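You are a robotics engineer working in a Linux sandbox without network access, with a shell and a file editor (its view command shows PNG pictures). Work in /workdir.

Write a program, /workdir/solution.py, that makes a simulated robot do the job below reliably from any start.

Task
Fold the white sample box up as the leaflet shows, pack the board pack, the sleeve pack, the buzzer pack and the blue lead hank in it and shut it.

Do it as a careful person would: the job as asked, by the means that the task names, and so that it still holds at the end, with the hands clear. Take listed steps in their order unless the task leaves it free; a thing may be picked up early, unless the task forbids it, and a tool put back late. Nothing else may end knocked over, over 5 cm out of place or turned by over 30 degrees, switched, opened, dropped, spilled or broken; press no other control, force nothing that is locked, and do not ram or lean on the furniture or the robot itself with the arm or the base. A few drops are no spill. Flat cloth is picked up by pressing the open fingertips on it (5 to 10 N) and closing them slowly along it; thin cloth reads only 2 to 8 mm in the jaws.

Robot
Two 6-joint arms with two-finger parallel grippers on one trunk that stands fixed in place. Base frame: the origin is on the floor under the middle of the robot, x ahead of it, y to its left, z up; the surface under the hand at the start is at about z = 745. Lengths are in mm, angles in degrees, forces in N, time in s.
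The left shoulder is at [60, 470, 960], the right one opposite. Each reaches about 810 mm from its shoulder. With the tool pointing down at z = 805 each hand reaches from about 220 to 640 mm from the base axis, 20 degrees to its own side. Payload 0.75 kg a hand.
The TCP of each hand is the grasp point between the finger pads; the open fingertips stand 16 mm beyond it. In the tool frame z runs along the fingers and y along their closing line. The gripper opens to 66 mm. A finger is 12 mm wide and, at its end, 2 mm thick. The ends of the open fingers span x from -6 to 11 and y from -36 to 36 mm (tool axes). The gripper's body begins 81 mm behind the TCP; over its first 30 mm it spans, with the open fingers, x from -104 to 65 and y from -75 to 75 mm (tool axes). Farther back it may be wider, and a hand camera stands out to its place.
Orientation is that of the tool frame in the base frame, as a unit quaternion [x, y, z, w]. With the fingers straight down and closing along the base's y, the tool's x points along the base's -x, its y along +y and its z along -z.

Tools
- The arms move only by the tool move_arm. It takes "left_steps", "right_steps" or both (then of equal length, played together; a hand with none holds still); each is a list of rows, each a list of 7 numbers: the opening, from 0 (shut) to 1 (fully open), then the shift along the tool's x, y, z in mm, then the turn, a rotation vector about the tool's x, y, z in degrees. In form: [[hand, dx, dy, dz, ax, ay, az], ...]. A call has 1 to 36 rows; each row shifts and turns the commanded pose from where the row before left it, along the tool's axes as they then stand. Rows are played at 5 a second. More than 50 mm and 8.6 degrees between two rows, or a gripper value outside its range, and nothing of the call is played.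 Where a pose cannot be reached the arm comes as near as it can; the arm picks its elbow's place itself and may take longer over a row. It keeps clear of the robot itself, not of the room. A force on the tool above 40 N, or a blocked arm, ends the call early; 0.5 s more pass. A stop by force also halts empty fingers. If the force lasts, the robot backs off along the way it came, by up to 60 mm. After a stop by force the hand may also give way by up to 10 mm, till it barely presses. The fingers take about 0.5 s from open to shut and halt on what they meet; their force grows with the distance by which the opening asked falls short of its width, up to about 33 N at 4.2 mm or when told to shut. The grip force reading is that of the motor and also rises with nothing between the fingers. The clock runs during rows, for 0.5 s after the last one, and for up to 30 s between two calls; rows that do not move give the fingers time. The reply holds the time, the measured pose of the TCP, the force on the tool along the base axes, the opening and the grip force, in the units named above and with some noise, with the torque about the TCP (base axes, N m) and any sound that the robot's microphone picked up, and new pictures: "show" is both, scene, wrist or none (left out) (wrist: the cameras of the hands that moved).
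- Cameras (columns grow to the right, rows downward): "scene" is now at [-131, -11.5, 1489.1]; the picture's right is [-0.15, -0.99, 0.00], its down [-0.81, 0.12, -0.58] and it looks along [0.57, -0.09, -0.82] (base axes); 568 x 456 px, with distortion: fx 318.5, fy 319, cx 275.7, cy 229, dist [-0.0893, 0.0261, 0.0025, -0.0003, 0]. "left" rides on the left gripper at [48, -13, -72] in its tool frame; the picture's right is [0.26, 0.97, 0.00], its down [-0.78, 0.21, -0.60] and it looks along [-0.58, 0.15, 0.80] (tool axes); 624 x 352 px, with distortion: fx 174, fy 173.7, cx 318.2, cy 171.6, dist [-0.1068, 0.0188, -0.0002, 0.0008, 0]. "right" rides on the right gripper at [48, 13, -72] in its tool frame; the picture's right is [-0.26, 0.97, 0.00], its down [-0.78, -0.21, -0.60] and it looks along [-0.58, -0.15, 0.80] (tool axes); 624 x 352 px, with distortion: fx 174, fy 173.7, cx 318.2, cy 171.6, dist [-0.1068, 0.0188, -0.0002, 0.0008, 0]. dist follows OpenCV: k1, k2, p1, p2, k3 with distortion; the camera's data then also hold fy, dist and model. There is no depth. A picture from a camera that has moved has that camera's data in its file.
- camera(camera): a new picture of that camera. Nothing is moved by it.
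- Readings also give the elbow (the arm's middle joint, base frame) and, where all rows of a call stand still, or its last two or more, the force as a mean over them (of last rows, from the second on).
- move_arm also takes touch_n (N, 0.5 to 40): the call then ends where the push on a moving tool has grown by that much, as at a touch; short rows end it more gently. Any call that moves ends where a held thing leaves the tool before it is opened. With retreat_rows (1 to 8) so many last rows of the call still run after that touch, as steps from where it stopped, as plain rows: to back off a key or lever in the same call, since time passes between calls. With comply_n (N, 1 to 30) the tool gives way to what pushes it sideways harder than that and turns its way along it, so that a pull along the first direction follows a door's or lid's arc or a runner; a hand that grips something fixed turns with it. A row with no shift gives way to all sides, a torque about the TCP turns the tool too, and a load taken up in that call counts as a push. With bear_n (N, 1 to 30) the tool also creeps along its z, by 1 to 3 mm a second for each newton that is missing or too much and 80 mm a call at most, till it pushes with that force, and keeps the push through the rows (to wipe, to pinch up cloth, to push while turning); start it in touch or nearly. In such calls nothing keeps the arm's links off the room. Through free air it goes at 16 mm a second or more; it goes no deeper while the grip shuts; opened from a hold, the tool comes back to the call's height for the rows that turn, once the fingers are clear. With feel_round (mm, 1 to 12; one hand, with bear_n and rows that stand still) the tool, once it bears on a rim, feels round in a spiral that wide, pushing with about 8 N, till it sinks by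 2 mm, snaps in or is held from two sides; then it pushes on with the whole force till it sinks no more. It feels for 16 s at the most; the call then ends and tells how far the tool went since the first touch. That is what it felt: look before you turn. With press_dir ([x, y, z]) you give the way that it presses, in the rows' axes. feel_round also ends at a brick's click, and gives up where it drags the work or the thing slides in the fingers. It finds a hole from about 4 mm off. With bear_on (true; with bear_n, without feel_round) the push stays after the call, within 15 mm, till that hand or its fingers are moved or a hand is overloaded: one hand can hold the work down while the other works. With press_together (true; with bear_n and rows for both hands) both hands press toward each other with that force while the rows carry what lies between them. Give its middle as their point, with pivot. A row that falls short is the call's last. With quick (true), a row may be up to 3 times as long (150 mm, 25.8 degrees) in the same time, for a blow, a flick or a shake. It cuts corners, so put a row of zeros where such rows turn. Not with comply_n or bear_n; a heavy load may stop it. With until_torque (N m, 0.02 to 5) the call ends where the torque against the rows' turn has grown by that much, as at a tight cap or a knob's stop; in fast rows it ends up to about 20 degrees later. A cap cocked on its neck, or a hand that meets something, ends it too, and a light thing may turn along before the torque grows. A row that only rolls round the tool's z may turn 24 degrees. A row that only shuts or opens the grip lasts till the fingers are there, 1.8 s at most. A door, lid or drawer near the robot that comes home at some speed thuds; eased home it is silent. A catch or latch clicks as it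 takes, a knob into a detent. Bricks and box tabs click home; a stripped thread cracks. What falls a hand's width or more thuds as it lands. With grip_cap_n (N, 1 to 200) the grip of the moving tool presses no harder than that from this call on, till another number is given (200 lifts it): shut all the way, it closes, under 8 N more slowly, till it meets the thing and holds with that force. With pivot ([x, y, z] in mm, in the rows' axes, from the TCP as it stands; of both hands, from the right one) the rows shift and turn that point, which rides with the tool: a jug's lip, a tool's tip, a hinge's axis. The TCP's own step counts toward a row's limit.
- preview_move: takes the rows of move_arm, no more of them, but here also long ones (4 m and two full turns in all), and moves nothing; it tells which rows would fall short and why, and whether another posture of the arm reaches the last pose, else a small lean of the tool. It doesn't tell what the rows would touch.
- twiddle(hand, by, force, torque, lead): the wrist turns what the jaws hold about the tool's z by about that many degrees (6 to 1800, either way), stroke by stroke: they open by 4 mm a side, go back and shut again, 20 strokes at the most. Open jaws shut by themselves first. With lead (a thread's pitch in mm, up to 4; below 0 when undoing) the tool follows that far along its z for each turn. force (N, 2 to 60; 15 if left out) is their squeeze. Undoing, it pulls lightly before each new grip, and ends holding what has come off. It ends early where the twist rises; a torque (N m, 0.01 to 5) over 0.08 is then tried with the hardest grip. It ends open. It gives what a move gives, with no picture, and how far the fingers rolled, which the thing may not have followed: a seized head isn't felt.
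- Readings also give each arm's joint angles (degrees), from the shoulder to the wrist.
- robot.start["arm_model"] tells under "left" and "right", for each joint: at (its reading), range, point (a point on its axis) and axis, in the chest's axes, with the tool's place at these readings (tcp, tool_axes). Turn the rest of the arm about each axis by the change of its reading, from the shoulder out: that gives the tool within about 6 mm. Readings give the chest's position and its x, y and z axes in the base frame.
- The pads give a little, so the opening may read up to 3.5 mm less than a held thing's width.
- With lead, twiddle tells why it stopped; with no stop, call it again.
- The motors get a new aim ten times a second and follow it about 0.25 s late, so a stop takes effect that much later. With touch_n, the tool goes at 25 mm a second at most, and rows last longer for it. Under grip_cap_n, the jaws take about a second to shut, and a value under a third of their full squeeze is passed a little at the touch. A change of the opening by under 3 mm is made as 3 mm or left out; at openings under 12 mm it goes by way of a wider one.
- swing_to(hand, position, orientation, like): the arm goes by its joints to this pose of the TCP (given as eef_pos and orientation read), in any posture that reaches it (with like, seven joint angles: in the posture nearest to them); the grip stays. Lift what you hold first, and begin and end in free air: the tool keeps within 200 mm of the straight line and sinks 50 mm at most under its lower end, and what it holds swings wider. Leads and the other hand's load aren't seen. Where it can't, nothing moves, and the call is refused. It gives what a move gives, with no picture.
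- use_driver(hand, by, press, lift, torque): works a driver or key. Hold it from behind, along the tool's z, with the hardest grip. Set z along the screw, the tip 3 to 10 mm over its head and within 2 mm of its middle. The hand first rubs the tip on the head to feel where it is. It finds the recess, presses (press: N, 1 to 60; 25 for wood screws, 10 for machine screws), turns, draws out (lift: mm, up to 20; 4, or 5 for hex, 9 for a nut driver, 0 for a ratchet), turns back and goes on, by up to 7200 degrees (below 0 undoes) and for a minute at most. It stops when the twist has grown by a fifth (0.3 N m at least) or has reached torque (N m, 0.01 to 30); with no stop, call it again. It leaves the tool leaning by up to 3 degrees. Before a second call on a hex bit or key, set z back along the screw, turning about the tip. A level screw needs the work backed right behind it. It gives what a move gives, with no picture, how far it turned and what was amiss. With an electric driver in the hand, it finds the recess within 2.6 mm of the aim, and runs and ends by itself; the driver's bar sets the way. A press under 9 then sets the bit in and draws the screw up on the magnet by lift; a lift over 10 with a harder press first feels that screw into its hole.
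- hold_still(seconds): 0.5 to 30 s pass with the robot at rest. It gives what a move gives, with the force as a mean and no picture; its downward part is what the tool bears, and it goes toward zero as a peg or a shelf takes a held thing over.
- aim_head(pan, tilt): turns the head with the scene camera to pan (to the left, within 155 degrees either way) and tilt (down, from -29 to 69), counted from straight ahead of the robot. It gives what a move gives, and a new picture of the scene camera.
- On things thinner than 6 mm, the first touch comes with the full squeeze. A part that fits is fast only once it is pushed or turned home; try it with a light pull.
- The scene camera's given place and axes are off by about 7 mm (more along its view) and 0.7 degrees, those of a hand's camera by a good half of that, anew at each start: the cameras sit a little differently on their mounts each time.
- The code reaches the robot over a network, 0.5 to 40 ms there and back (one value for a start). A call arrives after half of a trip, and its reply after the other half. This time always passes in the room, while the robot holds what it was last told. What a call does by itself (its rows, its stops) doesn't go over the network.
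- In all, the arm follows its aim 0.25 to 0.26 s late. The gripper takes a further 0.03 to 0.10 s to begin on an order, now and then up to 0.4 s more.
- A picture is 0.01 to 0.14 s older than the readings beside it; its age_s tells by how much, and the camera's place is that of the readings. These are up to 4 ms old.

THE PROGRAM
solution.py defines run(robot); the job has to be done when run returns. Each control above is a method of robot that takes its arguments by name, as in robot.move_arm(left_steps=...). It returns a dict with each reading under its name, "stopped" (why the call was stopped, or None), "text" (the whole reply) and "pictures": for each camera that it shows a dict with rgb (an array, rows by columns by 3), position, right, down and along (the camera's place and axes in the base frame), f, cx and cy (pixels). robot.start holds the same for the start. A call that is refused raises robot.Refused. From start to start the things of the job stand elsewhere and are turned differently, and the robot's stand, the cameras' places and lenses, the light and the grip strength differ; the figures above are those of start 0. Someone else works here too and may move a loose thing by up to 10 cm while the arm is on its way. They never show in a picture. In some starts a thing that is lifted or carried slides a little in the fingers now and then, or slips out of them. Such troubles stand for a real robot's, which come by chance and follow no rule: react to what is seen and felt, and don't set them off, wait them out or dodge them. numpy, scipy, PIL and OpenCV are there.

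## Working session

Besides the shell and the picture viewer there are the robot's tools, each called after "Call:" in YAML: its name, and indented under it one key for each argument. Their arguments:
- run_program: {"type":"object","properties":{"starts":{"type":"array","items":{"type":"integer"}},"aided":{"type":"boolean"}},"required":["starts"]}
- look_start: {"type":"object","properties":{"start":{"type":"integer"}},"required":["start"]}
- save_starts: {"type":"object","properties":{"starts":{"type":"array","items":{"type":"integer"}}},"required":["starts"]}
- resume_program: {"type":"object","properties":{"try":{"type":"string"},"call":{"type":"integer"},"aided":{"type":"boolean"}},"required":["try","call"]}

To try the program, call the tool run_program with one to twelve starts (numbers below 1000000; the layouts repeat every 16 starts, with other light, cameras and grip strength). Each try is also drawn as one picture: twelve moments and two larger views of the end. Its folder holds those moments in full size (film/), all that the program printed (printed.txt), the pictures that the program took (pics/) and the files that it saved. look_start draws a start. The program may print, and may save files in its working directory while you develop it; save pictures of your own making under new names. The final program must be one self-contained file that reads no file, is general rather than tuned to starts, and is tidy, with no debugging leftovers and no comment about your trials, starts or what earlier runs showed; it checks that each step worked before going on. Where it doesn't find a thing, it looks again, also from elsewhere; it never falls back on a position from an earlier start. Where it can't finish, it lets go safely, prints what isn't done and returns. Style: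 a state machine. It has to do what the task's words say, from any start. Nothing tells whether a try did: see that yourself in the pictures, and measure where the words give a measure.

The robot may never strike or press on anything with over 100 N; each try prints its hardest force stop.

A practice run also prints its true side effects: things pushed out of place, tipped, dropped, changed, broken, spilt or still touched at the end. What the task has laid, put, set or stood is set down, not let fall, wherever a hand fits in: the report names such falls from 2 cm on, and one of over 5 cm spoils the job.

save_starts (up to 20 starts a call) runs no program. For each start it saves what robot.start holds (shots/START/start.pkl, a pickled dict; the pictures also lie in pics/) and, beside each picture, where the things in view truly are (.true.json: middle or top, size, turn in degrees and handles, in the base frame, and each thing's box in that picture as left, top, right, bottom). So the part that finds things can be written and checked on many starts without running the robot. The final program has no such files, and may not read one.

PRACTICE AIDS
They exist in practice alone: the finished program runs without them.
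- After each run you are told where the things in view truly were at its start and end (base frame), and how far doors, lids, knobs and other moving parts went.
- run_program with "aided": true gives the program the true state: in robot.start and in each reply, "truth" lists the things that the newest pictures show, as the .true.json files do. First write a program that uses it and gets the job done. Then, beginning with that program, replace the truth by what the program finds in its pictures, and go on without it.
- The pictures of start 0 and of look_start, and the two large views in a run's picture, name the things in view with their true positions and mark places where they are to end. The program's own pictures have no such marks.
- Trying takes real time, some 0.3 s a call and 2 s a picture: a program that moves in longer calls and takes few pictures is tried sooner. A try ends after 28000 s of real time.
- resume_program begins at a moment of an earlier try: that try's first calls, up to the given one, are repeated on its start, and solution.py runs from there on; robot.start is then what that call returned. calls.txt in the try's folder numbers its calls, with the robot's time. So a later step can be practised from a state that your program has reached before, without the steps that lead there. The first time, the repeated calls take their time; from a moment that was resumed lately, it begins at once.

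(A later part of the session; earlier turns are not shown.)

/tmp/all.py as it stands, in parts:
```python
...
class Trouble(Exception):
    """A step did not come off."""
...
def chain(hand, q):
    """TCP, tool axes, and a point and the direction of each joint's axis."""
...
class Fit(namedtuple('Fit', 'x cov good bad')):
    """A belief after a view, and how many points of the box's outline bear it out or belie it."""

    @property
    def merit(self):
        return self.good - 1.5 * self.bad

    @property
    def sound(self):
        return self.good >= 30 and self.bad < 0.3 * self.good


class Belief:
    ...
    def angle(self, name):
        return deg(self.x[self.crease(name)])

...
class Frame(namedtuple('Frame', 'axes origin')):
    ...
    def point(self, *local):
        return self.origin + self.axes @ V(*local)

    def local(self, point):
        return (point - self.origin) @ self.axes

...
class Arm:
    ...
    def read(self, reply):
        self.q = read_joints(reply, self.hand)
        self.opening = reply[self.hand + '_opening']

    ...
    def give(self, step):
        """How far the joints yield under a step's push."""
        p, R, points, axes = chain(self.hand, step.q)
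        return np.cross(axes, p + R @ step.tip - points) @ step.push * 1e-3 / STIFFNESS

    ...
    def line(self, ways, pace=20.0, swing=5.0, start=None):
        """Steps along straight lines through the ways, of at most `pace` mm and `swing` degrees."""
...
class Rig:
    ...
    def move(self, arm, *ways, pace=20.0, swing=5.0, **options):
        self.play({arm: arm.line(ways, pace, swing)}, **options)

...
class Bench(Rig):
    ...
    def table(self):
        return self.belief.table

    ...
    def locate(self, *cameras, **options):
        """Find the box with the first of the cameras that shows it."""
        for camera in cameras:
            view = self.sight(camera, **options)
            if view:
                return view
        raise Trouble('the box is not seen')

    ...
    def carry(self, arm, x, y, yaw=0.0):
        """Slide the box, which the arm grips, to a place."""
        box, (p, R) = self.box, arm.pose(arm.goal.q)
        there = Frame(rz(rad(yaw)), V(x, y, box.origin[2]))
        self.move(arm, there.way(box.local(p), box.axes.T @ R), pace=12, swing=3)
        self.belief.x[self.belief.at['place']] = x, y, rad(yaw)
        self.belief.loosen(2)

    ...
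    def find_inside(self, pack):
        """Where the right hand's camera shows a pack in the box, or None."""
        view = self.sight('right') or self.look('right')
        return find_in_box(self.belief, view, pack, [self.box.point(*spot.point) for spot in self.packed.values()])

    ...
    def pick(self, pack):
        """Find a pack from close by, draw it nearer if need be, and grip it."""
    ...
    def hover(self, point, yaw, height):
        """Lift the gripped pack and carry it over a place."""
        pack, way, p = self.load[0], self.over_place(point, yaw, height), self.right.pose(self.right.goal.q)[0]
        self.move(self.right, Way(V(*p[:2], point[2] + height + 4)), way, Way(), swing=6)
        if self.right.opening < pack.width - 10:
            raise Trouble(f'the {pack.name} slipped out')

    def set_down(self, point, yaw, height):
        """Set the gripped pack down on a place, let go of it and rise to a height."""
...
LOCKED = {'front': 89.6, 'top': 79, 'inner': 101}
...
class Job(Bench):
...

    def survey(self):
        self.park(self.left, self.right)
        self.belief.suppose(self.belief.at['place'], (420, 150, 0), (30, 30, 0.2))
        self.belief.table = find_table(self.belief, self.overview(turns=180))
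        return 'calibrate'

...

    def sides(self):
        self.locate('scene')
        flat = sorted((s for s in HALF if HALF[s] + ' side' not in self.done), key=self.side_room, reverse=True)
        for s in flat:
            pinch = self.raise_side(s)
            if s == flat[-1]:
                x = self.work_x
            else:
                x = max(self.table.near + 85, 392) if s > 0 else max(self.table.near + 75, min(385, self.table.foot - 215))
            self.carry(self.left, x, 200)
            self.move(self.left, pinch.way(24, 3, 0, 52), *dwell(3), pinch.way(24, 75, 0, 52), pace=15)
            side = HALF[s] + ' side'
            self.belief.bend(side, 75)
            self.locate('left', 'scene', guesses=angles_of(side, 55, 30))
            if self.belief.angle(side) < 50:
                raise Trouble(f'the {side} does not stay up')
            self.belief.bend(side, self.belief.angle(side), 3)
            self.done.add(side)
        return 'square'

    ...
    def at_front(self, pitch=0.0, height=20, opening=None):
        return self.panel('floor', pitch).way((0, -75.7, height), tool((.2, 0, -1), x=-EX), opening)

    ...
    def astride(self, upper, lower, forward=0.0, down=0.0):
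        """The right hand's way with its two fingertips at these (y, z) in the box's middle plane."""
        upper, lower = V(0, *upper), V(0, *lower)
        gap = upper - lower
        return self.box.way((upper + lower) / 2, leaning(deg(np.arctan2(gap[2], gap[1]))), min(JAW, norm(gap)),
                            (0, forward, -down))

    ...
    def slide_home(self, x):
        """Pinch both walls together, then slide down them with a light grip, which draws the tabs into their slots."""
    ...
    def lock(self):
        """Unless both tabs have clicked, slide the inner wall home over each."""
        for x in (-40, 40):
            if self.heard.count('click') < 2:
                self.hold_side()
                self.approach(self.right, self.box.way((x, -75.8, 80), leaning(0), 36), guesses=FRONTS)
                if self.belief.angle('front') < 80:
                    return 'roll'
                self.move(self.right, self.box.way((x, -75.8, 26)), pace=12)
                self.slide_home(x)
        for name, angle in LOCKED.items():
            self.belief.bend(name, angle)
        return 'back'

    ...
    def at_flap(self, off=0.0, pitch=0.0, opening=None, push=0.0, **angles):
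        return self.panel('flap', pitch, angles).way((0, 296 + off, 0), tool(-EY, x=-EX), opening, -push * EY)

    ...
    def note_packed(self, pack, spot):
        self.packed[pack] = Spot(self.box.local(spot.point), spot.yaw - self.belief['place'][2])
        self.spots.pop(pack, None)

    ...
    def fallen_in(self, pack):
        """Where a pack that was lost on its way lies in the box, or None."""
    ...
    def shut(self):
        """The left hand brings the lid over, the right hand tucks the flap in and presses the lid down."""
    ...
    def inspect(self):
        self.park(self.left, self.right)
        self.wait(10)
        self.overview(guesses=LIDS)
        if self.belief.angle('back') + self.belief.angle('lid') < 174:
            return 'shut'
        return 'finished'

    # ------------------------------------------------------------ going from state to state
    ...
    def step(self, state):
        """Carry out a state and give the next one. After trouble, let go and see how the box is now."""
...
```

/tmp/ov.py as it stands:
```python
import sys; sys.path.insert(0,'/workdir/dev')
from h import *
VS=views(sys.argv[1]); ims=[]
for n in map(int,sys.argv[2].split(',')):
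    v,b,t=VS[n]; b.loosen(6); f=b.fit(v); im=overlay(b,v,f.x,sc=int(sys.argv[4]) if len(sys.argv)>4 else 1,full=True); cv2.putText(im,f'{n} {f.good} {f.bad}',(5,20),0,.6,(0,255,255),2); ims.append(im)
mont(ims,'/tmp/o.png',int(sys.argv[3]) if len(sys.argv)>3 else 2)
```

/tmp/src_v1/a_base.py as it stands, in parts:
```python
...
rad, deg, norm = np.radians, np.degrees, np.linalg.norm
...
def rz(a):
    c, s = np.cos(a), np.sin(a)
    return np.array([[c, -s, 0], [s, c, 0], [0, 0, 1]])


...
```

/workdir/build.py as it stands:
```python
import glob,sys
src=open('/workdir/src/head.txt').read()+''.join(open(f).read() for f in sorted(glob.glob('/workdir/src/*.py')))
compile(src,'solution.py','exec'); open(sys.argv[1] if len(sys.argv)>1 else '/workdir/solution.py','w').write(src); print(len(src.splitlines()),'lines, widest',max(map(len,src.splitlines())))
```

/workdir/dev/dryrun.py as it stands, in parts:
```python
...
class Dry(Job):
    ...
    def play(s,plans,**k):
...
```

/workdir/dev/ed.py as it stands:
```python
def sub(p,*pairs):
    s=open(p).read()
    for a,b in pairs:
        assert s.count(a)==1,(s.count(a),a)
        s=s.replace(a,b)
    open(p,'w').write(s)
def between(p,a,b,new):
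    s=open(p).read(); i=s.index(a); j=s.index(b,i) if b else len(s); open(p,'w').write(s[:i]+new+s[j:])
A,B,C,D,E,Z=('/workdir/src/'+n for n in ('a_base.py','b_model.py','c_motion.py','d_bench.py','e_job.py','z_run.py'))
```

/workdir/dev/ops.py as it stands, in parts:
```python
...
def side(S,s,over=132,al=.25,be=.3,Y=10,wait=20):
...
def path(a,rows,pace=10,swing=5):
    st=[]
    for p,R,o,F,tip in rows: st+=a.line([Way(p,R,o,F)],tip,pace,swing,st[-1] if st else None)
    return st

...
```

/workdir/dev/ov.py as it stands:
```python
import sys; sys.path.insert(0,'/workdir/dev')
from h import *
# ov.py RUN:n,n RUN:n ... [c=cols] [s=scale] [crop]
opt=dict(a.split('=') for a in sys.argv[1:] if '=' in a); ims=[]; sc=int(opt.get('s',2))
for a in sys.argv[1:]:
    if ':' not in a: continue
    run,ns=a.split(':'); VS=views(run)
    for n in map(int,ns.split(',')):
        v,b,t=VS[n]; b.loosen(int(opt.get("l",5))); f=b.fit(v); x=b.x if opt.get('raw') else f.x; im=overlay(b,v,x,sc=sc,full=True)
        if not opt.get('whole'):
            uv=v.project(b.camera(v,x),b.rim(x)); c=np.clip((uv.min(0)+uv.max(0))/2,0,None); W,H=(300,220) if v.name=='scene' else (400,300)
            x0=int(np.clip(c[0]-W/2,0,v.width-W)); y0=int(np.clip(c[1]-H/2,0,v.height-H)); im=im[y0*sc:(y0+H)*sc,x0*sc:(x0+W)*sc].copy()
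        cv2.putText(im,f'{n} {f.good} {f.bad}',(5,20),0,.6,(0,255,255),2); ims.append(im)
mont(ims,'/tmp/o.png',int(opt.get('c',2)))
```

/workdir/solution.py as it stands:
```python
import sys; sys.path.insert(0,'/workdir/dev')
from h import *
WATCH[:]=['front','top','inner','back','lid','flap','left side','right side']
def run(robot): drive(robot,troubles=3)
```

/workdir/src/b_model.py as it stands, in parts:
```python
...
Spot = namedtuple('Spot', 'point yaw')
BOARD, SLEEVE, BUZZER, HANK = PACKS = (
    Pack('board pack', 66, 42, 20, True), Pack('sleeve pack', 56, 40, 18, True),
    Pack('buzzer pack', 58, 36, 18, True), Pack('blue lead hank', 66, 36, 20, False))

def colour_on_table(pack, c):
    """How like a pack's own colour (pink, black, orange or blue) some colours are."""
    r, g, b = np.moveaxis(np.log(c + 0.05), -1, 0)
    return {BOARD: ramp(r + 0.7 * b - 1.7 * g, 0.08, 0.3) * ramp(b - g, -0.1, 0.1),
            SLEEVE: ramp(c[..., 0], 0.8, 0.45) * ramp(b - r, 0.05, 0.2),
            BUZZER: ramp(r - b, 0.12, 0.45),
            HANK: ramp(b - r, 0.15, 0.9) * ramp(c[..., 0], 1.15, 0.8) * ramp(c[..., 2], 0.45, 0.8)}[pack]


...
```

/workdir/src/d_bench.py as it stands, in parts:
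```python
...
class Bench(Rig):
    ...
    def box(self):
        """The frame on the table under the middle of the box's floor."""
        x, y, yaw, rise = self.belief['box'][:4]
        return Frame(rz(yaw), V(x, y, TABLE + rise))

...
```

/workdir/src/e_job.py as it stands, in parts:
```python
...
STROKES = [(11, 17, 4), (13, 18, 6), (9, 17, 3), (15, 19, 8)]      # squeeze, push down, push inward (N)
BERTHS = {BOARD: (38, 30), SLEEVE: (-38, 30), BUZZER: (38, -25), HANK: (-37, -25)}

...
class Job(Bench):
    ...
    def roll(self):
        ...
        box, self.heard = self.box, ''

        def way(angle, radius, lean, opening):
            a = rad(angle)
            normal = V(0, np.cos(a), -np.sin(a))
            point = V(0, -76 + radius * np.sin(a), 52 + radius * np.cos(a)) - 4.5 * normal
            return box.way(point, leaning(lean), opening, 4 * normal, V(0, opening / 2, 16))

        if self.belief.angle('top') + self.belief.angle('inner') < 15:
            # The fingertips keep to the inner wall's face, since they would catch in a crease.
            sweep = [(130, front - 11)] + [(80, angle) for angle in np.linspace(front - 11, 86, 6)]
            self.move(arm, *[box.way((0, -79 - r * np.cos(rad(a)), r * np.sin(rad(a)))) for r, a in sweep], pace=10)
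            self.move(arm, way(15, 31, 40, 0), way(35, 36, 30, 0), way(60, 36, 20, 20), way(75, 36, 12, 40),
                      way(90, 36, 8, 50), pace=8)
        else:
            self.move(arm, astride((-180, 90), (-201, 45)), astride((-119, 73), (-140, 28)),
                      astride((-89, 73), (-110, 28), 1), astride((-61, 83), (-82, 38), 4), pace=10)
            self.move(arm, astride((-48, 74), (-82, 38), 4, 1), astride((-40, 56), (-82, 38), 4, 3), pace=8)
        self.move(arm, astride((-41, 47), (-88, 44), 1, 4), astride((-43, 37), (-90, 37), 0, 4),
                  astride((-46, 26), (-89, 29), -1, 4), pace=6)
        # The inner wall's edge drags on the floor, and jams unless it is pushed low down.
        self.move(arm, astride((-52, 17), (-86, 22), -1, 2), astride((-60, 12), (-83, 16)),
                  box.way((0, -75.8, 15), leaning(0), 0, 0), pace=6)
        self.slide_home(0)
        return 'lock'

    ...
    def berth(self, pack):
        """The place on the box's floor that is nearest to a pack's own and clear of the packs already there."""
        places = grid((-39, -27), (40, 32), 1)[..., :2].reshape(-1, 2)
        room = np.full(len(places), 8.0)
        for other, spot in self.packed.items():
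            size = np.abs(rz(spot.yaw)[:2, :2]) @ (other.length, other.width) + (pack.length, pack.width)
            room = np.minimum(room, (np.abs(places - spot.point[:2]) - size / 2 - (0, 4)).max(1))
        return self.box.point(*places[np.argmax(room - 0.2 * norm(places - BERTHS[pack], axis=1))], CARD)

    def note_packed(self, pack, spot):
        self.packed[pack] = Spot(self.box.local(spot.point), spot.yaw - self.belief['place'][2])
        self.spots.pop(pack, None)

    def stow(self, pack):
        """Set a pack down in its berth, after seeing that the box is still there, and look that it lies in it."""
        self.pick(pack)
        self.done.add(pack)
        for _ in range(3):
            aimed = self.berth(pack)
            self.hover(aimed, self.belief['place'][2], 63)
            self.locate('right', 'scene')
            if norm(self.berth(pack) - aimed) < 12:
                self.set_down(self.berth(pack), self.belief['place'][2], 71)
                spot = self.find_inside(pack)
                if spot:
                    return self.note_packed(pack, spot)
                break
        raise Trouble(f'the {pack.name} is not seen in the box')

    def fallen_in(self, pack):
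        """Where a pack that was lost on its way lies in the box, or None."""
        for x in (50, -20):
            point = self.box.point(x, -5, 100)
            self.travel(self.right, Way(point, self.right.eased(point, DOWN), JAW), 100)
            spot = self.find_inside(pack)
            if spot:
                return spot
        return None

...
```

```bash
cd /workdir && for s in 104 107; do echo $s; awk '/== fill/{f=1} /== shut/{f=0} f' runs/066_start$s/log.txt | grep -E "SEE|on_table|in_box|set_down:1071|grasp:102[0-9].* o [345]|stow" | sed 's/ fw.*//' | tr -s ' ' | cut -c1-130 ; done; python3 dev/ov.py 066_start104:283,287 066_start107:306,310 c=2 s=1.5
```

```text
104
[246] bring:1321 SEE scene (159, 1) [388.3 31.6 -4.5] err [ 1.3 -0.3 0.7]
[248] bring:1325 SEE scene (173, 2) [377.9 -10.3 -0.3] err [0.3 0.5 0.1]
 board on_table 0.63 at [ 442.5 -302. ] 0 err [-3.5 -3. ] -2 tilt 0 z 755.0
[257] stow:1629 SEE right (76, 17) [379. -12.7 -0.4] err [ 1.2 -1.7 0.3]
[259] set_down:1071 r [38.8 30.6 6.1] lag [-1.1 1.3 -1.2] o 41.2 F 15
[261] find_inside:963 SEE right (91, 3) [379.2 -13.9 -0.3] err [ 1. -3.9 0.4]
 board in_box 0.76 at [419.7 17.6] 0 err [ 0.7 -3.4] -1 tilt 0 z 758.0
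 sleeve on_table 0.01 NONE [ 407. -142.] 135 err [-67. -8.] 83 tilt 0 z 754.0
 buzzer on_table 0.58 at [ 351. -301.5] 0 err [ 2. -4.5] 0 tilt 0 z 754.0
 blue l on_table 0.44 at [ 538.5 -194. ] 52 err [-4.5 -2. ] -10 tilt 0 z 755.0
 sleeve on_table 0.51 at [ 473.5 -139. ] 52 err [-0.5 -5. ] 0 tilt 0 z 754.0
 sleeve on_table 0.84 at [ 473. -138.] 54 err [-1. -4.] 2 tilt 0 z 754.0
[272] stow:1629 SEE right (115, 8) [379.6 -12.7 -0.4] err [ 1.5 -3.5 0.1]
[274] set_down:1071 r [-37. 32.3 5.1] lag [-0.6 -1.8 -2.1] o 38.6 F 19
[276] find_inside:963 SEE right (113, 13) [380.4 -12.3 -0.3] err [ 2. -3.4 0.2]
 sleeve in_box 0.58 at [344.4 19.2] 0 err [ 0.4 -2.8] 1 tilt 0 z 757.0
 buzzer on_table 0.82 at [ 346. -300.5] 0 err [-3. -3.5] 0 tilt 0 z 754.0
[283] stow:1629 SEE right (51, 11) [386.7 -11. 1.7] err [ 8.3 -2. 2.2]
[285] set_down:1071 r [ 39.4 -24.9 3.8] lag [-2.8 2.3 -0.8] o 35.0 F 16
[287] find_inside:963 SEE right (45, 8) [378.3 -11.7 -0. ] err [ 0.1 -2.7 0.7]
 buzzer in_box 0.78 at [427.8 -35.7] 0 err [-0.2 -3.7] -2 tilt 0 z 757.0
 blue l on_table 0.58 at [ 539.5 -197.5] 63 err [-3.5 -5.5] 1 tilt 0 z 755.0
[294] stow:1629 SEE right (103, 17) [380.6 -10.9 -0.1] err [ 2.4 -1.9 0.6]
[296] set_down:1071 r [-37.9 -25.5 5. ] lag [-0.7 0.5 -2. ] o 35.0 F 10
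[298] find_inside:963 SEE right (96, 8) [378.7 -12. 0. ] err [ 1.1 -1.8 0.4]
 blue l in_box 0.38 at [345.7 -39. ] 176 err [-0.3 -3. ] -4 tilt 0 z 758.0
107
[273] bring:1321 SEE scene (155, 5) [389.8 32.3 -4.4] err [5.7 7.4 1.5]
[275] bring:1325 SEE scene (179, 5) [378.2 -11.1 -0.4] err [4.8 6.4 1.2]
 board on_table 0.72 at [ 371. -321.] 0 err [4. 6.] 0 tilt 0 z 755.0
[284] stow:1629 SEE right (60, 16) [378.3 -13.1 -0.6] err [5.1 4.9 0.8]
[286] set_down:1071 r [37.6 32.3 4.5] lag [-0. 0.5 2.3] o 41.1 F 6
[288] find_inside:963 SEE right (97, 0) [377.9 -12.9 -0.4] err [4.7 5.1 1. ]
 board in_box 0.75 at [416.9 20.1] 0 err [3.9 6.1] 2 tilt 0 z 758.0
 sleeve on_table 0.85 at [ 301.5 -248.5] 94 err [5.5 4.5] 2 tilt 0 z 754.0
[295] stow:1629 SEE right (69, 11) [371.9 -13.5 -0.1] err [-1.2 4.5 1.3]
[297] set_down:1071 r [-38.8 30.1 2.2] lag [0.2 0.7 0.8] o 38.5 F 10
[299] find_inside:963 SEE right (74, 0) [378.6 -13.8 -0.3] err [5.5 4.2 1.1]
 sleeve in_box 0.73 at [333.6 14.7] 0 err [5.6 4.7] 1 tilt 0 z 757.0
 buzzer on_table 0.79 at [ 461. -358.5] 0 err [6. 5.5] 2 tilt 0 z 754.0
[306] stow:1629 SEE right (67, 9) [388.3 -13.1 -0.2] err [15.3 4.9 1.1]
[308] set_down:1071 r [ 38.5 -24.7 1.1] lag [-0.4 0.2 1.9] o 35.2 F 10
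[310] find_inside:963 SEE right (82, 2) [376.6 -14. -0.5] err [3.8 5.8 1.1]
 buzzer in_box 0.75 at [427.6 -38. ] 0 err [4.6 5. ] 2 tilt 0 z 757.0
 blue l on_table 0.56 at [ 399.5 -234. ] 0 err [5.5 4. ] 1 tilt 0 z 755.0
[317] stow:1629 SEE right (91, 3) [376.9 -14. -0.5] err [4.1 5.8 1.1]
[319] set_down:1071 r [-35.4 -25.4 2. ] lag [-0.8 0.5 1. ] o 35.2 F 9
[321] find_inside:963 SEE right (105, 5) [376.8 -15. -0.5] err [4. 5.4 1.1]
 blue l in_box 0.39 at [340.8 -40.5] 0 err [3.8 3.5] 2 tilt 0 z 758.0Traceback (most recent call last):
  File "/workdir/dev/ov.py", line 4, in <module>
    opt=dict(a.split('=') for a in sys.argv[1:] if '=' in a); ims=[]; sc=int(opt.get('s',2))
                                                                         ~~~^^^^^^^^^^^^^^^^
ValueError: invalid literal for int() with base 10: '1.5'
```

```bash
cd /workdir && cat > /tmp/e.py <<'EOF'
import sys; sys.path.insert(0,'dev')
from ed import *
sub(E,("""        if self.belief.angle('top') + self.belief.angle('inner') < 15:
""","""        unbent = self.belief.angle('top') + self.belief.angle('inner') < 15
        if unbent:
"""),
("""        self.move(arm, astride((-41, 47), (-88, 44), 1, 4), astride((-43, 37), (-90, 37), 0, 4),
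                  astride((-46, 26), (-89, 29), -1, 4), pace=6)
""","""        # A stiff inner crease is bent over the ears' edges, by letting the front wall lean out a little.
        out = 2.5 if unbent else 0
        self.move(arm, astride((-41, 47), (-88, 44), 1 - out, 4), astride((-43, 37), (-90, 37), -out, 4.5),
                  astride((-46, 26), (-89, 29), -1 - out, 4.5), pace=6)
"""),
("BERTHS = {BOARD: (38, 30), SLEEVE: (-38, 30), BUZZER: (38, -25), HANK: (-37, -25)}","BERTHS = {BOARD: (32, 30), SLEEVE: (-37, 30), BUZZER: (37, -25), HANK: (-33, -25)}"),
("""            size = np.abs(rz(spot.yaw)[:2, :2]) @ (other.length, other.width) + (pack.length, pack.width)
""","""            size = span(other, spot.yaw) + span(pack, 0)
"""))
between(E,"    def note_packed(self, pack, spot):","    def fallen_in(","""    def in_box_frame(self, spot):
        return Spot(self.box.local(spot.point), spot.yaw - self.belief['place'][2])

    def stow(self, pack):
        \"\"\"Set a pack down in its berth, and look that it lies there clear of where the wings come down.\"\"\"
        self.pick(pack)
        self.done.add(pack)
        for _ in range(3):
            berth, yaw = self.berth(pack), self.belief['place'][2]
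            self.hover(berth, yaw, 63)
            # With the pack hiding much of it, this view only tells whether the box is still there.
            self.locate('right', 'scene')
            if norm(self.berth(pack) - berth) < 16:
                break
        else:
            raise Trouble('the box keeps moving')
        self.set_down(berth, yaw, 71)
        spot = self.find_inside(pack)
        if not spot:
            raise Trouble(f'the {pack.name} is not seen in the box')
        spot = self.in_box_frame(spot)
        if abs(spot.point[0]) + span(pack, spot.yaw)[0] / 2 > 79:
            raise Trouble(f'the {pack.name} lies too near a side')
        self.packed[pack] = spot

""")
sub(E,("""                self.note_packed(pack, spot)
""","""                self.packed[pack] = self.in_box_frame(spot)
"""))
sub(B,("""def colour_on_table(pack, c):""","""def span(pack, yaw):
    \"\"\"How far a turned pack extends along x and y.\"\"\"
    return np.abs(rz(yaw)[:2, :2]) @ (pack.length, pack.width)


def colour_on_table(pack, c):"""))
EOF
python3 /tmp/e.py; grep -n "spots.pop\|del self.spots\|self.spots\[" src/*.py; grep -n "note_packed" -r dev/*.py
```

```text
src/d_bench.py:124:                self.spots[pack] = spot
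src/d_bench.py:140:        self.spots.pop(pack, None)
src/d_bench.py:163:        arm, spot = self.right, self.spots[pack]
src/d_bench.py:173:        self.spots[pack] = spot._replace(point=spot.point + end - start)
src/d_bench.py:198:            spot = self.spots.pop(pack)
src/d_bench.py:205:            self.spots[pack] = seen
src/d_bench.py:212:                del self.spots[pack]
src/d_bench.py:245:        self.spots[pack] = Spot(place, 0.0)
src/e_job.py:145:            for pack in sorted(strays, key=lambda pack: norm(self.spots[pack].point - shoulder('right'))):
src/e_job.py:579:                self.spots[pack] = spot
```

```bash
cd /workdir && python3 build.py /tmp/s.py && awk 'length>120{print FILENAME":"FNR": "$0}' src/*.py; python3 - <<'EOF'
import ast,re,collections
s=open('/tmp/s.py').read(); t=ast.parse(s)
names=collections.Counter(re.findall(r'[A-Za-z_]\w*',s))
for n in ast.walk(t):
    if isinstance(n,(ast.FunctionDef,ast.ClassDef)) and names[n.name]<2: print('unused',n.name)
    if isinstance(n,ast.FunctionDef):
        st={x.id for x in ast.walk(n) if isinstance(x,ast.Name) and isinstance(x.ctx,ast.Store)}|{a.arg for a in n.args.args}
        ld={x.id for x in ast.walk(n) if isinstance(x,ast.Name) and isinstance(x.ctx,ast.Load)}
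        u=st-ld-{'_','self'}
        if u: print(n.name,'unused locals',u)
for n in t.body:
    if isinstance(n,ast.Assign):
        for x in ast.walk(n):
            if isinstance(x,ast.Name) and isinstance(x.ctx,ast.Store) and names[x.id]<2: print('unused const',x.id)
EOF
```

```text
1772 lines, widest 123
src/e_job.py:183:                 x = max(self.table.near + 85, 392) if s > 0 else max(self.table.near + 75, min(385, self.table.foot - 215))
src/e_job.py:452:             self.play({left: left.line([self.at_flap(0, pitch, back=back, lid=lid) for pitch, back, lid in stages], 30, 7),
src/e_job.py:478:         start, pitch = self.belief.angle(wing), np.clip(74 - self.belief.angle('back') - self.belief.angle('lid'), 0, 30)
unused run
unused __getitem__
aim unused locals {'p'}
```

```bash
cd /workdir && cat > /tmp/e.py <<'EOF'
import sys; sys.path.insert(0,'dev')
from ed import *
sub(C,("""        p, R, points, axes = chain(self.hand, step.q)
        weight = np.zeros(6)""","""        _, R, points, axes = chain(self.hand, step.q)
        weight = np.zeros(6)"""))
sub(E,("""            if s == flat[-1]:
                x = self.work_x
            else:
                x = max(self.table.near + 85, 392) if s > 0 else max(self.table.near + 75, min(385, self.table.foot - 215))
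            self.carry(self.left, x, 200)
""","""            self.carry(self.left, self.work_x if s == flat[-1] else self.x_for_side(-s), 200)
"""),
("""    def sides(self):
""","""    def x_for_side(self, s):
        \"\"\"How far ahead the blank should lie for the hand to have room at a side.\"\"\"
        near, _, foot, _ = self.table
        return max(near + 85, 392) if s < 0 else max(near + 75, min(385, foot - 215))

    def sides(self):
"""),
("""            self.play({left: left.line([self.at_flap(0, pitch, back=back, lid=lid) for pitch, back, lid in stages], 30, 7),
                       right: right.line([self.at_front(pitch) for pitch, _, _ in stages], 30, 7)})
""","""            raising = [self.at_flap(0, pitch, back=back, lid=lid) for pitch, back, lid in stages]
            levelling = [self.at_front(pitch) for pitch, _, _ in stages]
            self.play({left: left.line(raising, 30, 7), right: right.line(levelling, 30, 7)})
"""),
("""        start, pitch = self.belief.angle(wing), np.clip(74 - self.belief.angle('back') - self.belief.angle('lid'), 0, 30)
""","""        start, pitch = self.belief.angle(wing), np.clip(74 - self.lid_slope, 0, 30)
"""),
("""        if self.belief.angle('back') + self.belief.angle('lid') < 174:
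            return 'shut'
        return 'finished'
""","""        return 'finished' if self.lid_slope > 174 else 'shut'
"""),
("""    def survey(self):
""","""    @property
    def lid_slope(self):
        \"\"\"The lid's angle to the floor: 0 on the flat blank, 180 when shut.\"\"\"
        return self.belief.angle('back') + self.belief.angle('lid')

    def survey(self):
"""),
("""                self.slide_home(x)
        for name, angle in LOCKED.items():""","""                self.slide_home(x)
        if self.heard.count('click') < 2 and self.tries['lock'] < 3:
            raise Trouble('the tabs have not clicked home')
        for name, angle in LOCKED.items():"""))
EOF
python3 /tmp/e.py; python3 build.py /tmp/s.py; python3 dev/dryrun.py 1,13 2>&1 | cut -c1-120 | tail -22
```

```text
1779 lines, widest 120
layout 1
   fold_over:1186 {'l rail-floor': 12}
   fold_over:1186 {'l rail-floor': 12}
   pin:1322 {'r mount-table': 11}
   fold_ear:1412 {'l mount-r cam': 5}
   release:1328 {'r mount-table': 11}
   flap:1615 {'l mount-right wing': 6}
   flap:1615 {'l mount-right wing': 6}
   shut:1706 {'l rail-flap': 2, 'l cam-lid': 2, 'l rail-lid': 2, 'l mount-lid': 1, 'l body-lid': 1, 'l mount-right wing'
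layout 13
   fold_over:1186 {'l rail-floor': 12}
   fold_over:1186 {'l rail-table': 11, 'l rail-floor': 10}
   pin:1322 {'r mount-table': 11}
   fold_ear:1412 {'l mount-r cam': 5}
   release:1328 {'r mount-table': 11}
   flap:1615 {'l mount-right wing': 6}
   flap:1615 {'l mount-right wing': 6}
   shut:1706 {'l rail-flap': 2, 'l cam-lid': 2, 'l rail-lid': 2, 'l mount-lid': 1, 'l body-lid': 1, 'l mount-right wing'
```

Call:
run_program:
  starts: [112,113,114,115,124,125,126,131,135,139,140,146]
  aided: true

```text
start 112: the program ran to its end; ended at 842 s after 333 calls; force stops 0; side effects: none; picture: runs/067_start112/film.png
truly, at the start (base frame, mm): white sample box middle [323.0, 157.0, 746.0], turned -15.0 degrees; board pack middle [537.0, -38.0, 755.0], turned 11.0 degrees; white sample box inside top [324.0, 159.0, 748.0], turned -15.0 degrees; sleeve pack middle [432.0, -53.0, 754.0], turned 56.0 degrees; buzzer pack middle [495.0, -153.0, 754.0], turned -14.0 degrees; blue lead hank middle [323.0, -251.0, 755.0], turned 108.0 degrees; white sample box front wall middle [295.0, 56.0, 746.0], turned to -0.0 degrees (shut 90.0, open 0.0); white sample box wall top middle [288.0, 28.0, 746.0], turned to -0.0 degrees (shut 90.0, open 0.0); white sample box right side middle [431.0, 127.0, 746.0], turned to 0.0 degrees (shut 90.0, open 0.0); white sample box right front ear middle [403.0, 26.0, 746.0], turned to -0.0 degrees (shut 90.0, open 0.0); white sample box inner wall middle [280.0, 1.0, 746.0], turned to -0.0 degrees (shut 90.0, open 0.0); white sample box left side middle [215.0, 187.0, 746.0], turned to -0.0 degrees (shut 90.0, open 0.0); white sample box left front ear middle [187.0, 85.0, 746.0], turned to -0.0 degrees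 (shut 90.0, open 0.0); white sample box back wall middle [351.0, 258.0, 746.0], turned to -0.0 degrees (shut 90.0, open 0.0); white sample box right back ear middle [459.0, 228.0, 746.0], turned to 0.0 degrees (shut 90.0, open 0.0); white sample box left back ear middle [243.0, 287.0, 746.0], turned to 0.0 degrees (shut 90.0, open 0.0)
truly, at the end (base frame, mm): white sample box middle [377.0, -19.0, 746.0], turned -1.0 degrees; board pack middle [409.0, 13.0, 758.0], turned 0.0 degrees; white sample box inside top [377.0, -17.0, 748.0], turned -1.0 degrees; sleeve pack middle [340.0, 13.0, 757.0], turned -2.0 degrees; blue lead hank middle [343.0, -41.0, 758.0], turned 179.0 degrees; white sample box wall top middle [375.0, -95.0, 798.0], turned to 76.8 degrees (shut 90.0, open 0.0); white sample box left front ear middle [318.0, -94.0, 772.0], turned to 89.6 degrees (shut 90.0, open 0.0); white sample box front wall middle [375.0, -98.0, 772.0], turned to 89.6 degrees (shut 90.0, open 0.0); white sample box inner wall middle [375.0, -91.0, 774.0], turned to 102.2 degrees (shut 90.0, open 0.0); white sample box left back ear middle [320.0, 58.0, 772.0], turned to 89.4 degrees (shut 90.0, open 0.0); white sample box back wall middle [379.0, 61.0, 772.0], turned to 87.6 degrees (shut 90.0, open 0.0); leaflet middle [676.0, 252.0, 878.0], turned -100.0 degrees
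truly, parts that move: white sample box front wall turns from 90 (shut) to 0 (open) degrees: -0 at the start, -2.4 to 90.3 on the way, 89.6 at the end; white sample box wall top turns from 90 (shut) to 0 (open) degrees: -0 at the start, -0.2 to 86.6 on the way, 76.8 at the end; white sample box right side turns from 90 (shut) to 0 (open) degrees: 0 at the start, 0 to 151.2 on the way, 89.8 at the end; white sample box right front ear turns from 90 (shut) to 0 (open) degrees: -0 at the start, -46.5 to 147.1 on the way, 89.6 at the end; white sample box inner wall turns from 90 (shut) to 0 (open) degrees: -0 at the start, -0.1 to 110.9 on the way, 102.2 at the end; white sample box left side turns from 90 (shut) to 0 (open) degrees: -0 at the start, -0 to 154.5 on the way, 89.6 at the end; white sample box left front ear turns from 90 (shut) to 0 (open) degrees: -0 at the start, -58 to 142.2 on the way, 89.6 at the end; white sample box back wall turns from 90 (shut) to 0 (open) degrees: -0 at the start, -1.2 to 90.5 on the way, 87.6 at the end
ended at finished t 842 calls 333 real 547

start 113: the program ran to its end; ended at 855 s after 340 calls; force stops 0; side effects: none; picture: runs/067_start113/film.png
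truly, at the start (base frame, mm): white sample box middle [377.0, 215.0, 746.0], turned 32.0 degrees; board pack middle [427.0, -55.0, 755.0], turned -7.0 degrees; white sample box inside top [376.0, 216.0, 748.0], turned 32.0 degrees; sleeve pack middle [313.0, -139.0, 754.0], turned -118.0 degrees; buzzer pack middle [570.0, 3.0, 754.0], turned 9.0 degrees; blue lead hank middle [410.0, -147.0, 755.0], turned 127.0 degrees; white sample box front wall middle [432.0, 126.0, 746.0], turned to -0.0 degrees (shut 90.0, open 0.0); white sample box left side middle [282.0, 156.0, 746.0], turned to 0.0 degrees (shut 90.0, open 0.0); white sample box wall top middle [448.0, 101.0, 746.0], turned to -0.0 degrees (shut 90.0, open 0.0); white sample box left front ear middle [337.0, 67.0, 746.0], turned to -0.0 degrees (shut 90.0, open 0.0); white sample box back wall middle [322.0, 304.0, 746.0], turned to -0.0 degrees (shut 90.0, open 0.0); white sample box right side middle [473.0, 274.0, 746.0], turned to -0.0 degrees (shut 90.0, open 0.0); white sample box inner wall middle [463.0, 77.0, 746.0], turned to -0.0 degrees (shut 90.0, open 0.0); white sample box right front ear middle [528.0, 185.0, 746.0], turned to -0.0 degrees (shut 90.0, open 0.0); white sample box left back ear middle [227.0, 245.0, 746.0], turned to 0.0 degrees (shut 90.0, open 0.0); white sample box right back ear middle [418.0, 362.0, 746.0], turned to 0.0 degrees (shut 90.0, open 0.0)
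truly, at the end (base frame, mm): white sample box middle [378.0, -23.0, 746.0], turned -1.0 degrees; board pack middle [414.0, 11.0, 758.0], turned -1.0 degrees; white sample box inside top [378.0, -21.0, 748.0], turned -1.0 degrees; buzzer pack middle [417.0, -49.0, 757.0], turned -1.0 degrees; blue lead hank middle [345.0, -49.0, 758.0], turned 179.0 degrees; white sample box wall top middle [377.0, -99.0, 798.0], turned to 77.1 degrees (shut 90.0, open 0.0); white sample box left front ear middle [319.0, -98.0, 772.0], turned to 89.6 degrees (shut 90.0, open 0.0); white sample box front wall middle [377.0, -102.0, 772.0], turned to 89.6 degrees (shut 90.0, open 0.0); white sample box inner wall middle [377.0, -95.0, 774.0], turned to 101.9 degrees (shut 90.0, open 0.0); white sample box lid flap middle [377.0, -90.0, 772.0], turned to 85.7 degrees (shut 90.0, open 0.0); white sample box left back ear middle [321.0, 54.0, 772.0], turned to 89.5 degrees (shut 90.0, open 0.0); white sample box back wall middle [380.0, 57.0, 772.0], turned to 87.6 degrees (shut 90.0, open 0.0)
truly, parts that move: white sample box front wall turns from 90 (shut) to 0 (open) degrees: -0 at the start, -2.5 to 90 on the way, 89.6 at the end; white sample box left side turns from 90 (shut) to 0 (open) degrees: 0 at the start, 0 to 154.3 on the way, 89.8 at the end; white sample box wall top turns from 90 (shut) to 0 (open) degrees: -0 at the start, -0.2 to 91.4 on the way, 77.1 at the end; white sample box left front ear turns from 90 (shut) to 0 (open) degrees: -0 at the start, -57.1 to 141.9 on the way, 89.6 at the end; white sample box back wall turns from 90 (shut) to 0 (open) degrees: -0 at the start, -0.8 to 90.5 on the way, 87.6 at the end; white sample box right side turns from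 90 (shut) to 0 (open) degrees: -0 at the start, -0 to 150.6 on the way, 90 at the end; white sample box inner wall turns from 90 (shut) to 0 (open) degrees: -0 at the start, -0 to 111.3 on the way, 101.9 at the end; white sample box right front ear turns from 90 (shut) to 0 (open) degrees: -0 at the start, -44.1 to 147.9 on the way, 89.6 at the end
ended at finished t 855 calls 340 real 553

start 114: the program ran to its end; ended at 859 s after 339 calls; force stops 0; side effects: none; picture: runs/067_start114/film.png
truly, at the start (base frame, mm): white sample box middle [463.0, 227.0, 746.0], turned 8.0 degrees; board pack middle [607.0, -44.0, 755.0], turned -72.0 degrees; white sample box inside top [463.0, 229.0, 748.0], turned 8.0 degrees; sleeve pack middle [318.0, -6.0, 754.0], turned -167.0 degrees; buzzer pack middle [394.0, -221.0, 754.0], turned 146.0 degrees; blue lead hank middle [426.0, -139.0, 755.0], turned -144.0 degrees; white sample box left side middle [352.0, 211.0, 746.0], turned to 0.0 degrees (shut 90.0, open 0.0); white sample box left back ear middle [338.0, 315.0, 746.0], turned to 0.0 degrees (shut 90.0, open 0.0); white sample box left front ear middle [366.0, 107.0, 746.0], turned to -0.0 degrees (shut 90.0, open 0.0); white sample box inner wall middle [485.0, 66.0, 746.0], turned to -0.0 degrees (shut 90.0, open 0.0); white sample box back wall middle [448.0, 331.0, 746.0], turned to -0.0 degrees (shut 90.0, open 0.0); white sample box front wall middle [477.0, 123.0, 746.0], turned to -0.0 degrees (shut 90.0, open 0.0); white sample box wall top middle [481.0, 94.0, 746.0], turned to -0.0 degrees (shut 90.0, open 0.0); white sample box left lid wing middle [334.0, 418.0, 746.0], turned to 0.0 degrees (shut 90.0, open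 0.0); white sample box right side middle [574.0, 242.0, 746.0], turned to 0.0 degrees (shut 90.0, open 0.0); white sample box lid middle [435.0, 429.0, 746.0], turned to 0.0 degrees (shut 90.0, open 0.0)
truly, at the end (base frame, mm): white sample box middle [378.0, -23.0, 746.0], turned 0.0 degrees; board pack middle [412.0, 8.0, 758.0], turned 0.0 degrees; white sample box inside top [378.0, -22.0, 748.0], turned 0.0 degrees; sleeve pack middle [339.0, 8.0, 757.0], turned -180.0 degrees; buzzer pack middle [421.0, -49.0, 757.0], turned 180.0 degrees; blue lead hank middle [347.0, -47.0, 758.0], turned 178.0 degrees; white sample box wall top middle [378.0, -99.0, 798.0], turned to 76.7 degrees (shut 90.0, open 0.0); white sample box left front ear middle [321.0, -99.0, 772.0], turned to 89.6 degrees (shut 90.0, open 0.0); white sample box front wall middle [378.0, -102.0, 772.0], turned to 89.6 degrees (shut 90.0, open 0.0); white sample box inner wall middle [378.0, -95.0, 774.0], turned to 102.3 degrees (shut 90.0, open 0.0); white sample box left back ear middle [320.0, 53.0, 772.0], turned to 89.5 degrees (shut 90.0, open 0.0); white sample box back wall middle [378.0, 57.0, 772.0], turned to 87.6 degrees (shut 90.0, open 0.0)
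truly, parts that move: white sample box left side turns from 90 (shut) to 0 (open) degrees: 0 at the start, 0 to 152.8 on the way, 89.8 at the end; white sample box left back ear turns from 90 (shut) to 0 (open) degrees: 0 at the start, -46.8 to 143.6 on the way, 89.5 at the end; white sample box left front ear turns from 90 (shut) to 0 (open) degrees: -0 at the start, -46.4 to 142.8 on the way, 89.6 at the end; white sample box inner wall turns from 90 (shut) to 0 (open) degrees: -0 at the start, -0 to 111.2 on the way, 102.3 at the end; white sample box back wall turns from 90 (shut) to 0 (open) degrees: -0 at the start, -0.6 to 90.5 on the way, 87.6 at the end; white sample box front wall turns from 90 (shut) to 0 (open) degrees: -0 at the start, -2.3 to 90.3 on the way, 89.6 at the end; white sample box wall top turns from 90 (shut) to 0 (open) degrees: -0 at the start, -0.2 to 89.8 on the way, 76.7 at the end; white sample box left lid wing turns from 90 (shut) to 0 (open) degrees: 0 at the start, 0 to 150.8 on the way, 88.9 at the end
ended at finished t 859 calls 339 real 555

start 115: the program ran to its end; ended at 812 s after 320 calls; force stops 0; side effects: none; picture: runs/067_start115/film.png
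truly, at the start (base frame, mm): white sample box middle [496.0, 202.0, 746.0], turned -4.0 degrees; board pack middle [576.0, -38.0, 755.0], turned -151.0 degrees; white sample box inside top [496.0, 203.0, 748.0], turned -4.0 degrees; sleeve pack middle [391.0, -178.0, 754.0], turned 65.0 degrees; buzzer pack middle [554.0, -271.0, 754.0], turned 6.0 degrees; blue lead hank middle [474.0, -107.0, 755.0], turned 128.0 degrees; white sample box left front ear middle [377.0, 105.0, 746.0], turned to -0.0 degrees (shut 90.0, open 0.0); white sample box left side middle [384.0, 210.0, 746.0], turned to -0.0 degrees (shut 90.0, open 0.0); white sample box front wall middle [488.0, 97.0, 746.0], turned to -0.0 degrees (shut 90.0, open 0.0); white sample box wall top middle [486.0, 68.0, 746.0], turned to -0.0 degrees (shut 90.0, open 0.0); white sample box inner wall middle [484.0, 40.0, 746.0], turned to -0.0 degrees (shut 90.0, open 0.0); white sample box left back ear middle [392.0, 314.0, 746.0], turned to 0.0 degrees (shut 90.0, open 0.0); white sample box right front ear middle [600.0, 89.0, 746.0], turned to -0.0 degrees (shut 90.0, open 0.0); white sample box back wall middle [503.0, 306.0, 746.0], turned to -0.0 degrees (shut 90.0, open 0.0); white sample box right side middle [608.0, 194.0, 746.0], turned to -0.0 degrees (shut 90.0, open 0.0); white sample box left lid wing middle [409.0, 416.0, 746.0], turned to 0.0 degrees (shut 90.0, open 0.0)
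truly, at the end (base frame, mm): white sample box middle [404.0, -20.0, 746.0], turned -1.0 degrees; board pack middle [437.0, 12.0, 758.0], turned 179.0 degrees; white sample box inside top [404.0, -18.0, 748.0], turned -1.0 degrees; sleeve pack middle [369.0, 12.0, 757.0], turned -2.0 degrees; buzzer pack middle [442.0, -43.0, 757.0], turned -1.0 degrees; white sample box wall top middle [403.0, -96.0, 798.0], turned to 78.1 degrees (shut 90.0, open 0.0); white sample box left front ear middle [346.0, -95.0, 772.0], turned to 89.6 degrees (shut 90.0, open 0.0); white sample box front wall middle [403.0, -99.0, 772.0], turned to 89.6 degrees (shut 90.0, open 0.0); white sample box inner wall middle [403.0, -92.0, 774.0], turned to 100.9 degrees (shut 90.0, open 0.0); white sample box left back ear middle [347.0, 57.0, 772.0], turned to 89.6 degrees (shut 90.0, open 0.0); white sample box back wall middle [405.0, 60.0, 772.0], turned to 89.3 degrees (shut 90.0, open 0.0)
truly, parts that move: white sample box left front ear turns from 90 (shut) to 0 (open) degrees: -0 at the start, -47.6 to 142.3 on the way, 89.6 at the end; white sample box left side turns from 90 (shut) to 0 (open) degrees: -0 at the start, -0 to 151.7 on the way, 89.4 at the end; white sample box front wall turns from 90 (shut) to 0 (open) degrees: -0 at the start, -1.1 to 90 on the way, 89.6 at the end; white sample box wall top turns from 90 (shut) to 0 (open) degrees: -0 at the start, -0.2 to 87.6 on the way, 78.1 at the end; white sample box inner wall turns from 90 (shut) to 0 (open) degrees: -0 at the start, -0.1 to 110.5 on the way, 100.9 at the end; white sample box left back ear turns from 90 (shut) to 0 (open) degrees: 0 at the start, -47.6 to 143.2 on the way, 89.6 at the end; white sample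 box right front ear turns from 90 (shut) to 0 (open) degrees: -0 at the start, -38.4 to 147.6 on the way, 89.6 at the end; white sample box back wall turns from 90 (shut) to 0 (open) degrees: -0 at the start, -0.7 to 90.5 on the way, 89.3 at the end
ended at finished t 812 calls 320 real 522

start 124: the program ran to its end; ended at 872 s after 350 calls; force stops 2, the hardest at 40 N; side effects: none; picture: runs/067_start124/film.png
truly, at the start (base frame, mm): white sample box middle [400.0, 238.0, 746.0], turned -30.0 degrees; board pack middle [374.0, -273.0, 755.0], turned -55.0 degrees; white sample box inside top [401.0, 239.0, 748.0], turned -30.0 degrees; sleeve pack middle [303.0, -136.0, 754.0], turned 107.0 degrees; buzzer pack middle [630.0, -167.0, 754.0], turned 74.0 degrees; blue lead hank middle [383.0, -21.0, 755.0], turned 103.0 degrees; white sample box wall top middle [332.0, 122.0, 746.0], turned to -0.0 degrees (shut 90.0, open 0.0); white sample box front wall middle [347.0, 147.0, 746.0], turned to -0.0 degrees (shut 90.0, open 0.0); white sample box inner wall middle [318.0, 98.0, 746.0], turned to -0.0 degrees (shut 90.0, open 0.0); white sample box left front ear middle [250.0, 204.0, 746.0], turned to -0.0 degrees (shut 90.0, open 0.0); white sample box right front ear middle [444.0, 90.0, 746.0], turned to -0.0 degrees (shut 90.0, open 0.0); white sample box left side middle [303.0, 294.0, 746.0], turned to -0.0 degrees (shut 90.0, open 0.0); white sample box right side middle [497.0, 181.0, 746.0], turned to 0.0 degrees (shut 90.0, open 0.0); white sample box back wall middle [453.0, 328.0, 746.0], turned to -0.0 degrees (shut 90.0, open 0.0); white sample box left back ear middle [356.0, 384.0, 746.0], turned to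 0.0 degrees (shut 90.0, open 0.0); white sample box right back ear middle [550.0, 271.0, 746.0], turned to 0.0 degrees (shut 90.0, open 0.0)
truly, at the end (base frame, mm): white sample box middle [381.0, -23.0, 746.0], turned 0.0 degrees; board pack middle [415.0, 9.0, 758.0], turned -1.0 degrees; white sample box inside top [381.0, -21.0, 748.0], turned 0.0 degrees; blue lead hank middle [350.0, -47.0, 758.0], turned -179.0 degrees; white sample box wall top middle [381.0, -99.0, 798.0], turned to 75.3 degrees (shut 90.0, open 0.0); white sample box left front ear middle [324.0, -99.0, 772.0], turned to 89.6 degrees (shut 90.0, open 0.0); white sample box front wall middle [381.0, -102.0, 772.0], turned to 89.7 degrees (shut 90.0, open 0.0); white sample box inner wall middle [381.0, -95.0, 774.0], turned to 103.6 degrees (shut 90.0, open 0.0); white sample box left back ear middle [323.0, 53.0, 772.0], turned to 89.5 degrees (shut 90.0, open 0.0); white sample box back wall middle [382.0, 57.0, 772.0], turned to 87.6 degrees (shut 90.0, open 0.0)
truly, parts that move: white sample box wall top turns from 90 (shut) to 0 (open) degrees: -0 at the start, -0.2 to 86.2 on the way, 75.3 at the end; white sample box front wall turns from 90 (shut) to 0 (open) degrees: -0 at the start, -2.1 to 90.4 on the way, 89.7 at the end; white sample box inner wall turns from 90 (shut) to 0 (open) degrees: -0 at the start, -0 to 118 on the way, 103.6 at the end; white sample box left front ear turns from 90 (shut) to 0 (open) degrees: -0 at the start, -56.7 to 140.6 on the way, 89.6 at the end; white sample box right front ear turns from 90 (shut) to 0 (open) degrees: -0 at the start, -27.5 to 147 on the way, 89.6 at the end; white sample box left side turns from 90 (shut) to 0 (open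) degrees: -0 at the start, -0 to 154.1 on the way, 89.7 at the end; white sample box right side turns from 90 (shut) to 0 (open) degrees: 0 at the start, 0 to 146 on the way, 89.6 at the end; white sample box back wall turns from 90 (shut) to 0 (open) degrees: -0 at the start, -1.2 to 90.5 on the way, 87.6 at the end
TROUBLE in sides call 61: a move ended early: stopped in row 7 (left hand): the force on the tool passed its limit at 40 N (the readings are from after the stop); the commanded pose is now the measured one [1281, 1263, 1163, 824, 818]
TROUBLE in square call 130: a move ended early: stopped in row 22 (left hand): the force on the tool passed its limit at 40 N (the readings are from after the stop); the commanded pose is now the measured one [1377, 1366, 824, 818]
ended at finished t 872 calls 350 real 568

start 125: the program ran to its end; ended at 842 s after 328 calls; force stops 0; side effects: none; picture: runs/067_start125/film.png
truly, at the start (base frame, mm): white sample box middle [486.0, 340.0, 746.0], turned 13.0 degrees; board pack middle [460.0, -228.0, 755.0], turned 62.0 degrees; white sample box inside top [485.0, 342.0, 748.0], turned 13.0 degrees; sleeve pack middle [437.0, 86.0, 754.0], turned 168.0 degrees; buzzer pack middle [609.0, -79.0, 754.0], turned 88.0 degrees; blue lead hank middle [470.0, -88.0, 755.0], turned -127.0 degrees; white sample box left front ear middle [401.0, 212.0, 746.0], turned to -0.0 degrees (shut 90.0, open 0.0); white sample box left side middle [377.0, 314.0, 746.0], turned to 0.0 degrees (shut 90.0, open 0.0); white sample box inner wall middle [523.0, 182.0, 746.0], turned to -0.0 degrees (shut 90.0, open 0.0); white sample box wall top middle [517.0, 210.0, 746.0], turned to -0.0 degrees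 (shut 90.0, open 0.0); white sample box front wall middle [510.0, 238.0, 746.0], turned to -0.0 degrees (shut 90.0, open 0.0); white sample box left back ear middle [353.0, 416.0, 746.0], turned to 0.0 degrees (shut 90.0, open 0.0)
truly, at the end (base frame, mm): white sample box middle [407.0, -22.0, 746.0], turned -1.0 degrees; board pack middle [439.0, 11.0, 758.0], turned -1.0 degrees; white sample box inside top [407.0, -20.0, 748.0], turned -1.0 degrees; sleeve pack middle [369.0, 8.0, 757.0], turned 180.0 degrees; buzzer pack middle [445.0, -47.0, 757.0], turned 179.0 degrees; blue lead hank middle [375.0, -46.0, 758.0], turned 179.0 degrees; white sample box wall top middle [406.0, -98.0, 798.0], turned to 77.2 degrees (shut 90.0, open 0.0); white sample box left front ear middle [348.0, -97.0, 772.0], turned to 89.6 degrees (shut 90.0, open 0.0); white sample box front wall middle [406.0, -101.0, 772.0], turned to 89.6 degrees (shut 90.0, open 0.0); white sample box inner wall middle [406.0, -94.0, 774.0], turned to 101.8 degrees (shut 90.0, open 0.0); white sample box left back ear middle [351.0, 55.0, 772.0], turned to 89.5 degrees (shut 90.0, open 0.0); white sample box back wall middle [409.0, 58.0, 772.0], turned to 87.6 degrees (shut 90.0, open 0.0)
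truly, parts that move: white sample box left front ear turns from 90 (shut) to 0 (open) degrees: -0 at the start, -39.5 to 141.3 on the way, 89.6 at the end; white sample box left side turns from 90 (shut) to 0 (open) degrees: 0 at the start, 0 to 151 on the way, 89.8 at the end; white sample box inner wall turns from 90 (shut) to 0 (open) degrees: -0 at the start, -0.1 to 111.9 on the way, 101.8 at the end; white sample box wall top turns from 90 (shut) to 0 (open) degrees: -0 at the start, -0.2 to 90.4 on the way, 77.2 at the end; white sample box front wall turns from 90 (shut) to 0 (open) degrees: -0 at the start, -1.6 to 90.1 on the way, 89.6 at the end; white sample box left back ear turns from 90 (shut) to 0 (open) degrees: 0 at the start, -39.9 to 144.1 on the way, 89.5 at the end; white sample box left lid wing turns from 90 (shut) to 0 (open) degrees: 0 at the start, 0 to 147.6 on the way, 88 at the end; white sample box back wall turns from 90 (shut) to 0 (open) degrees: -0 at the start, -1.1 to 90.5 on the way, 87.6 at the end
ended at finished t 842 calls 328 real 527

start 126: the program ran to its end; ended at 832 s after 326 calls; force stops 0; side effects: none; picture: runs/067_start126/film.png
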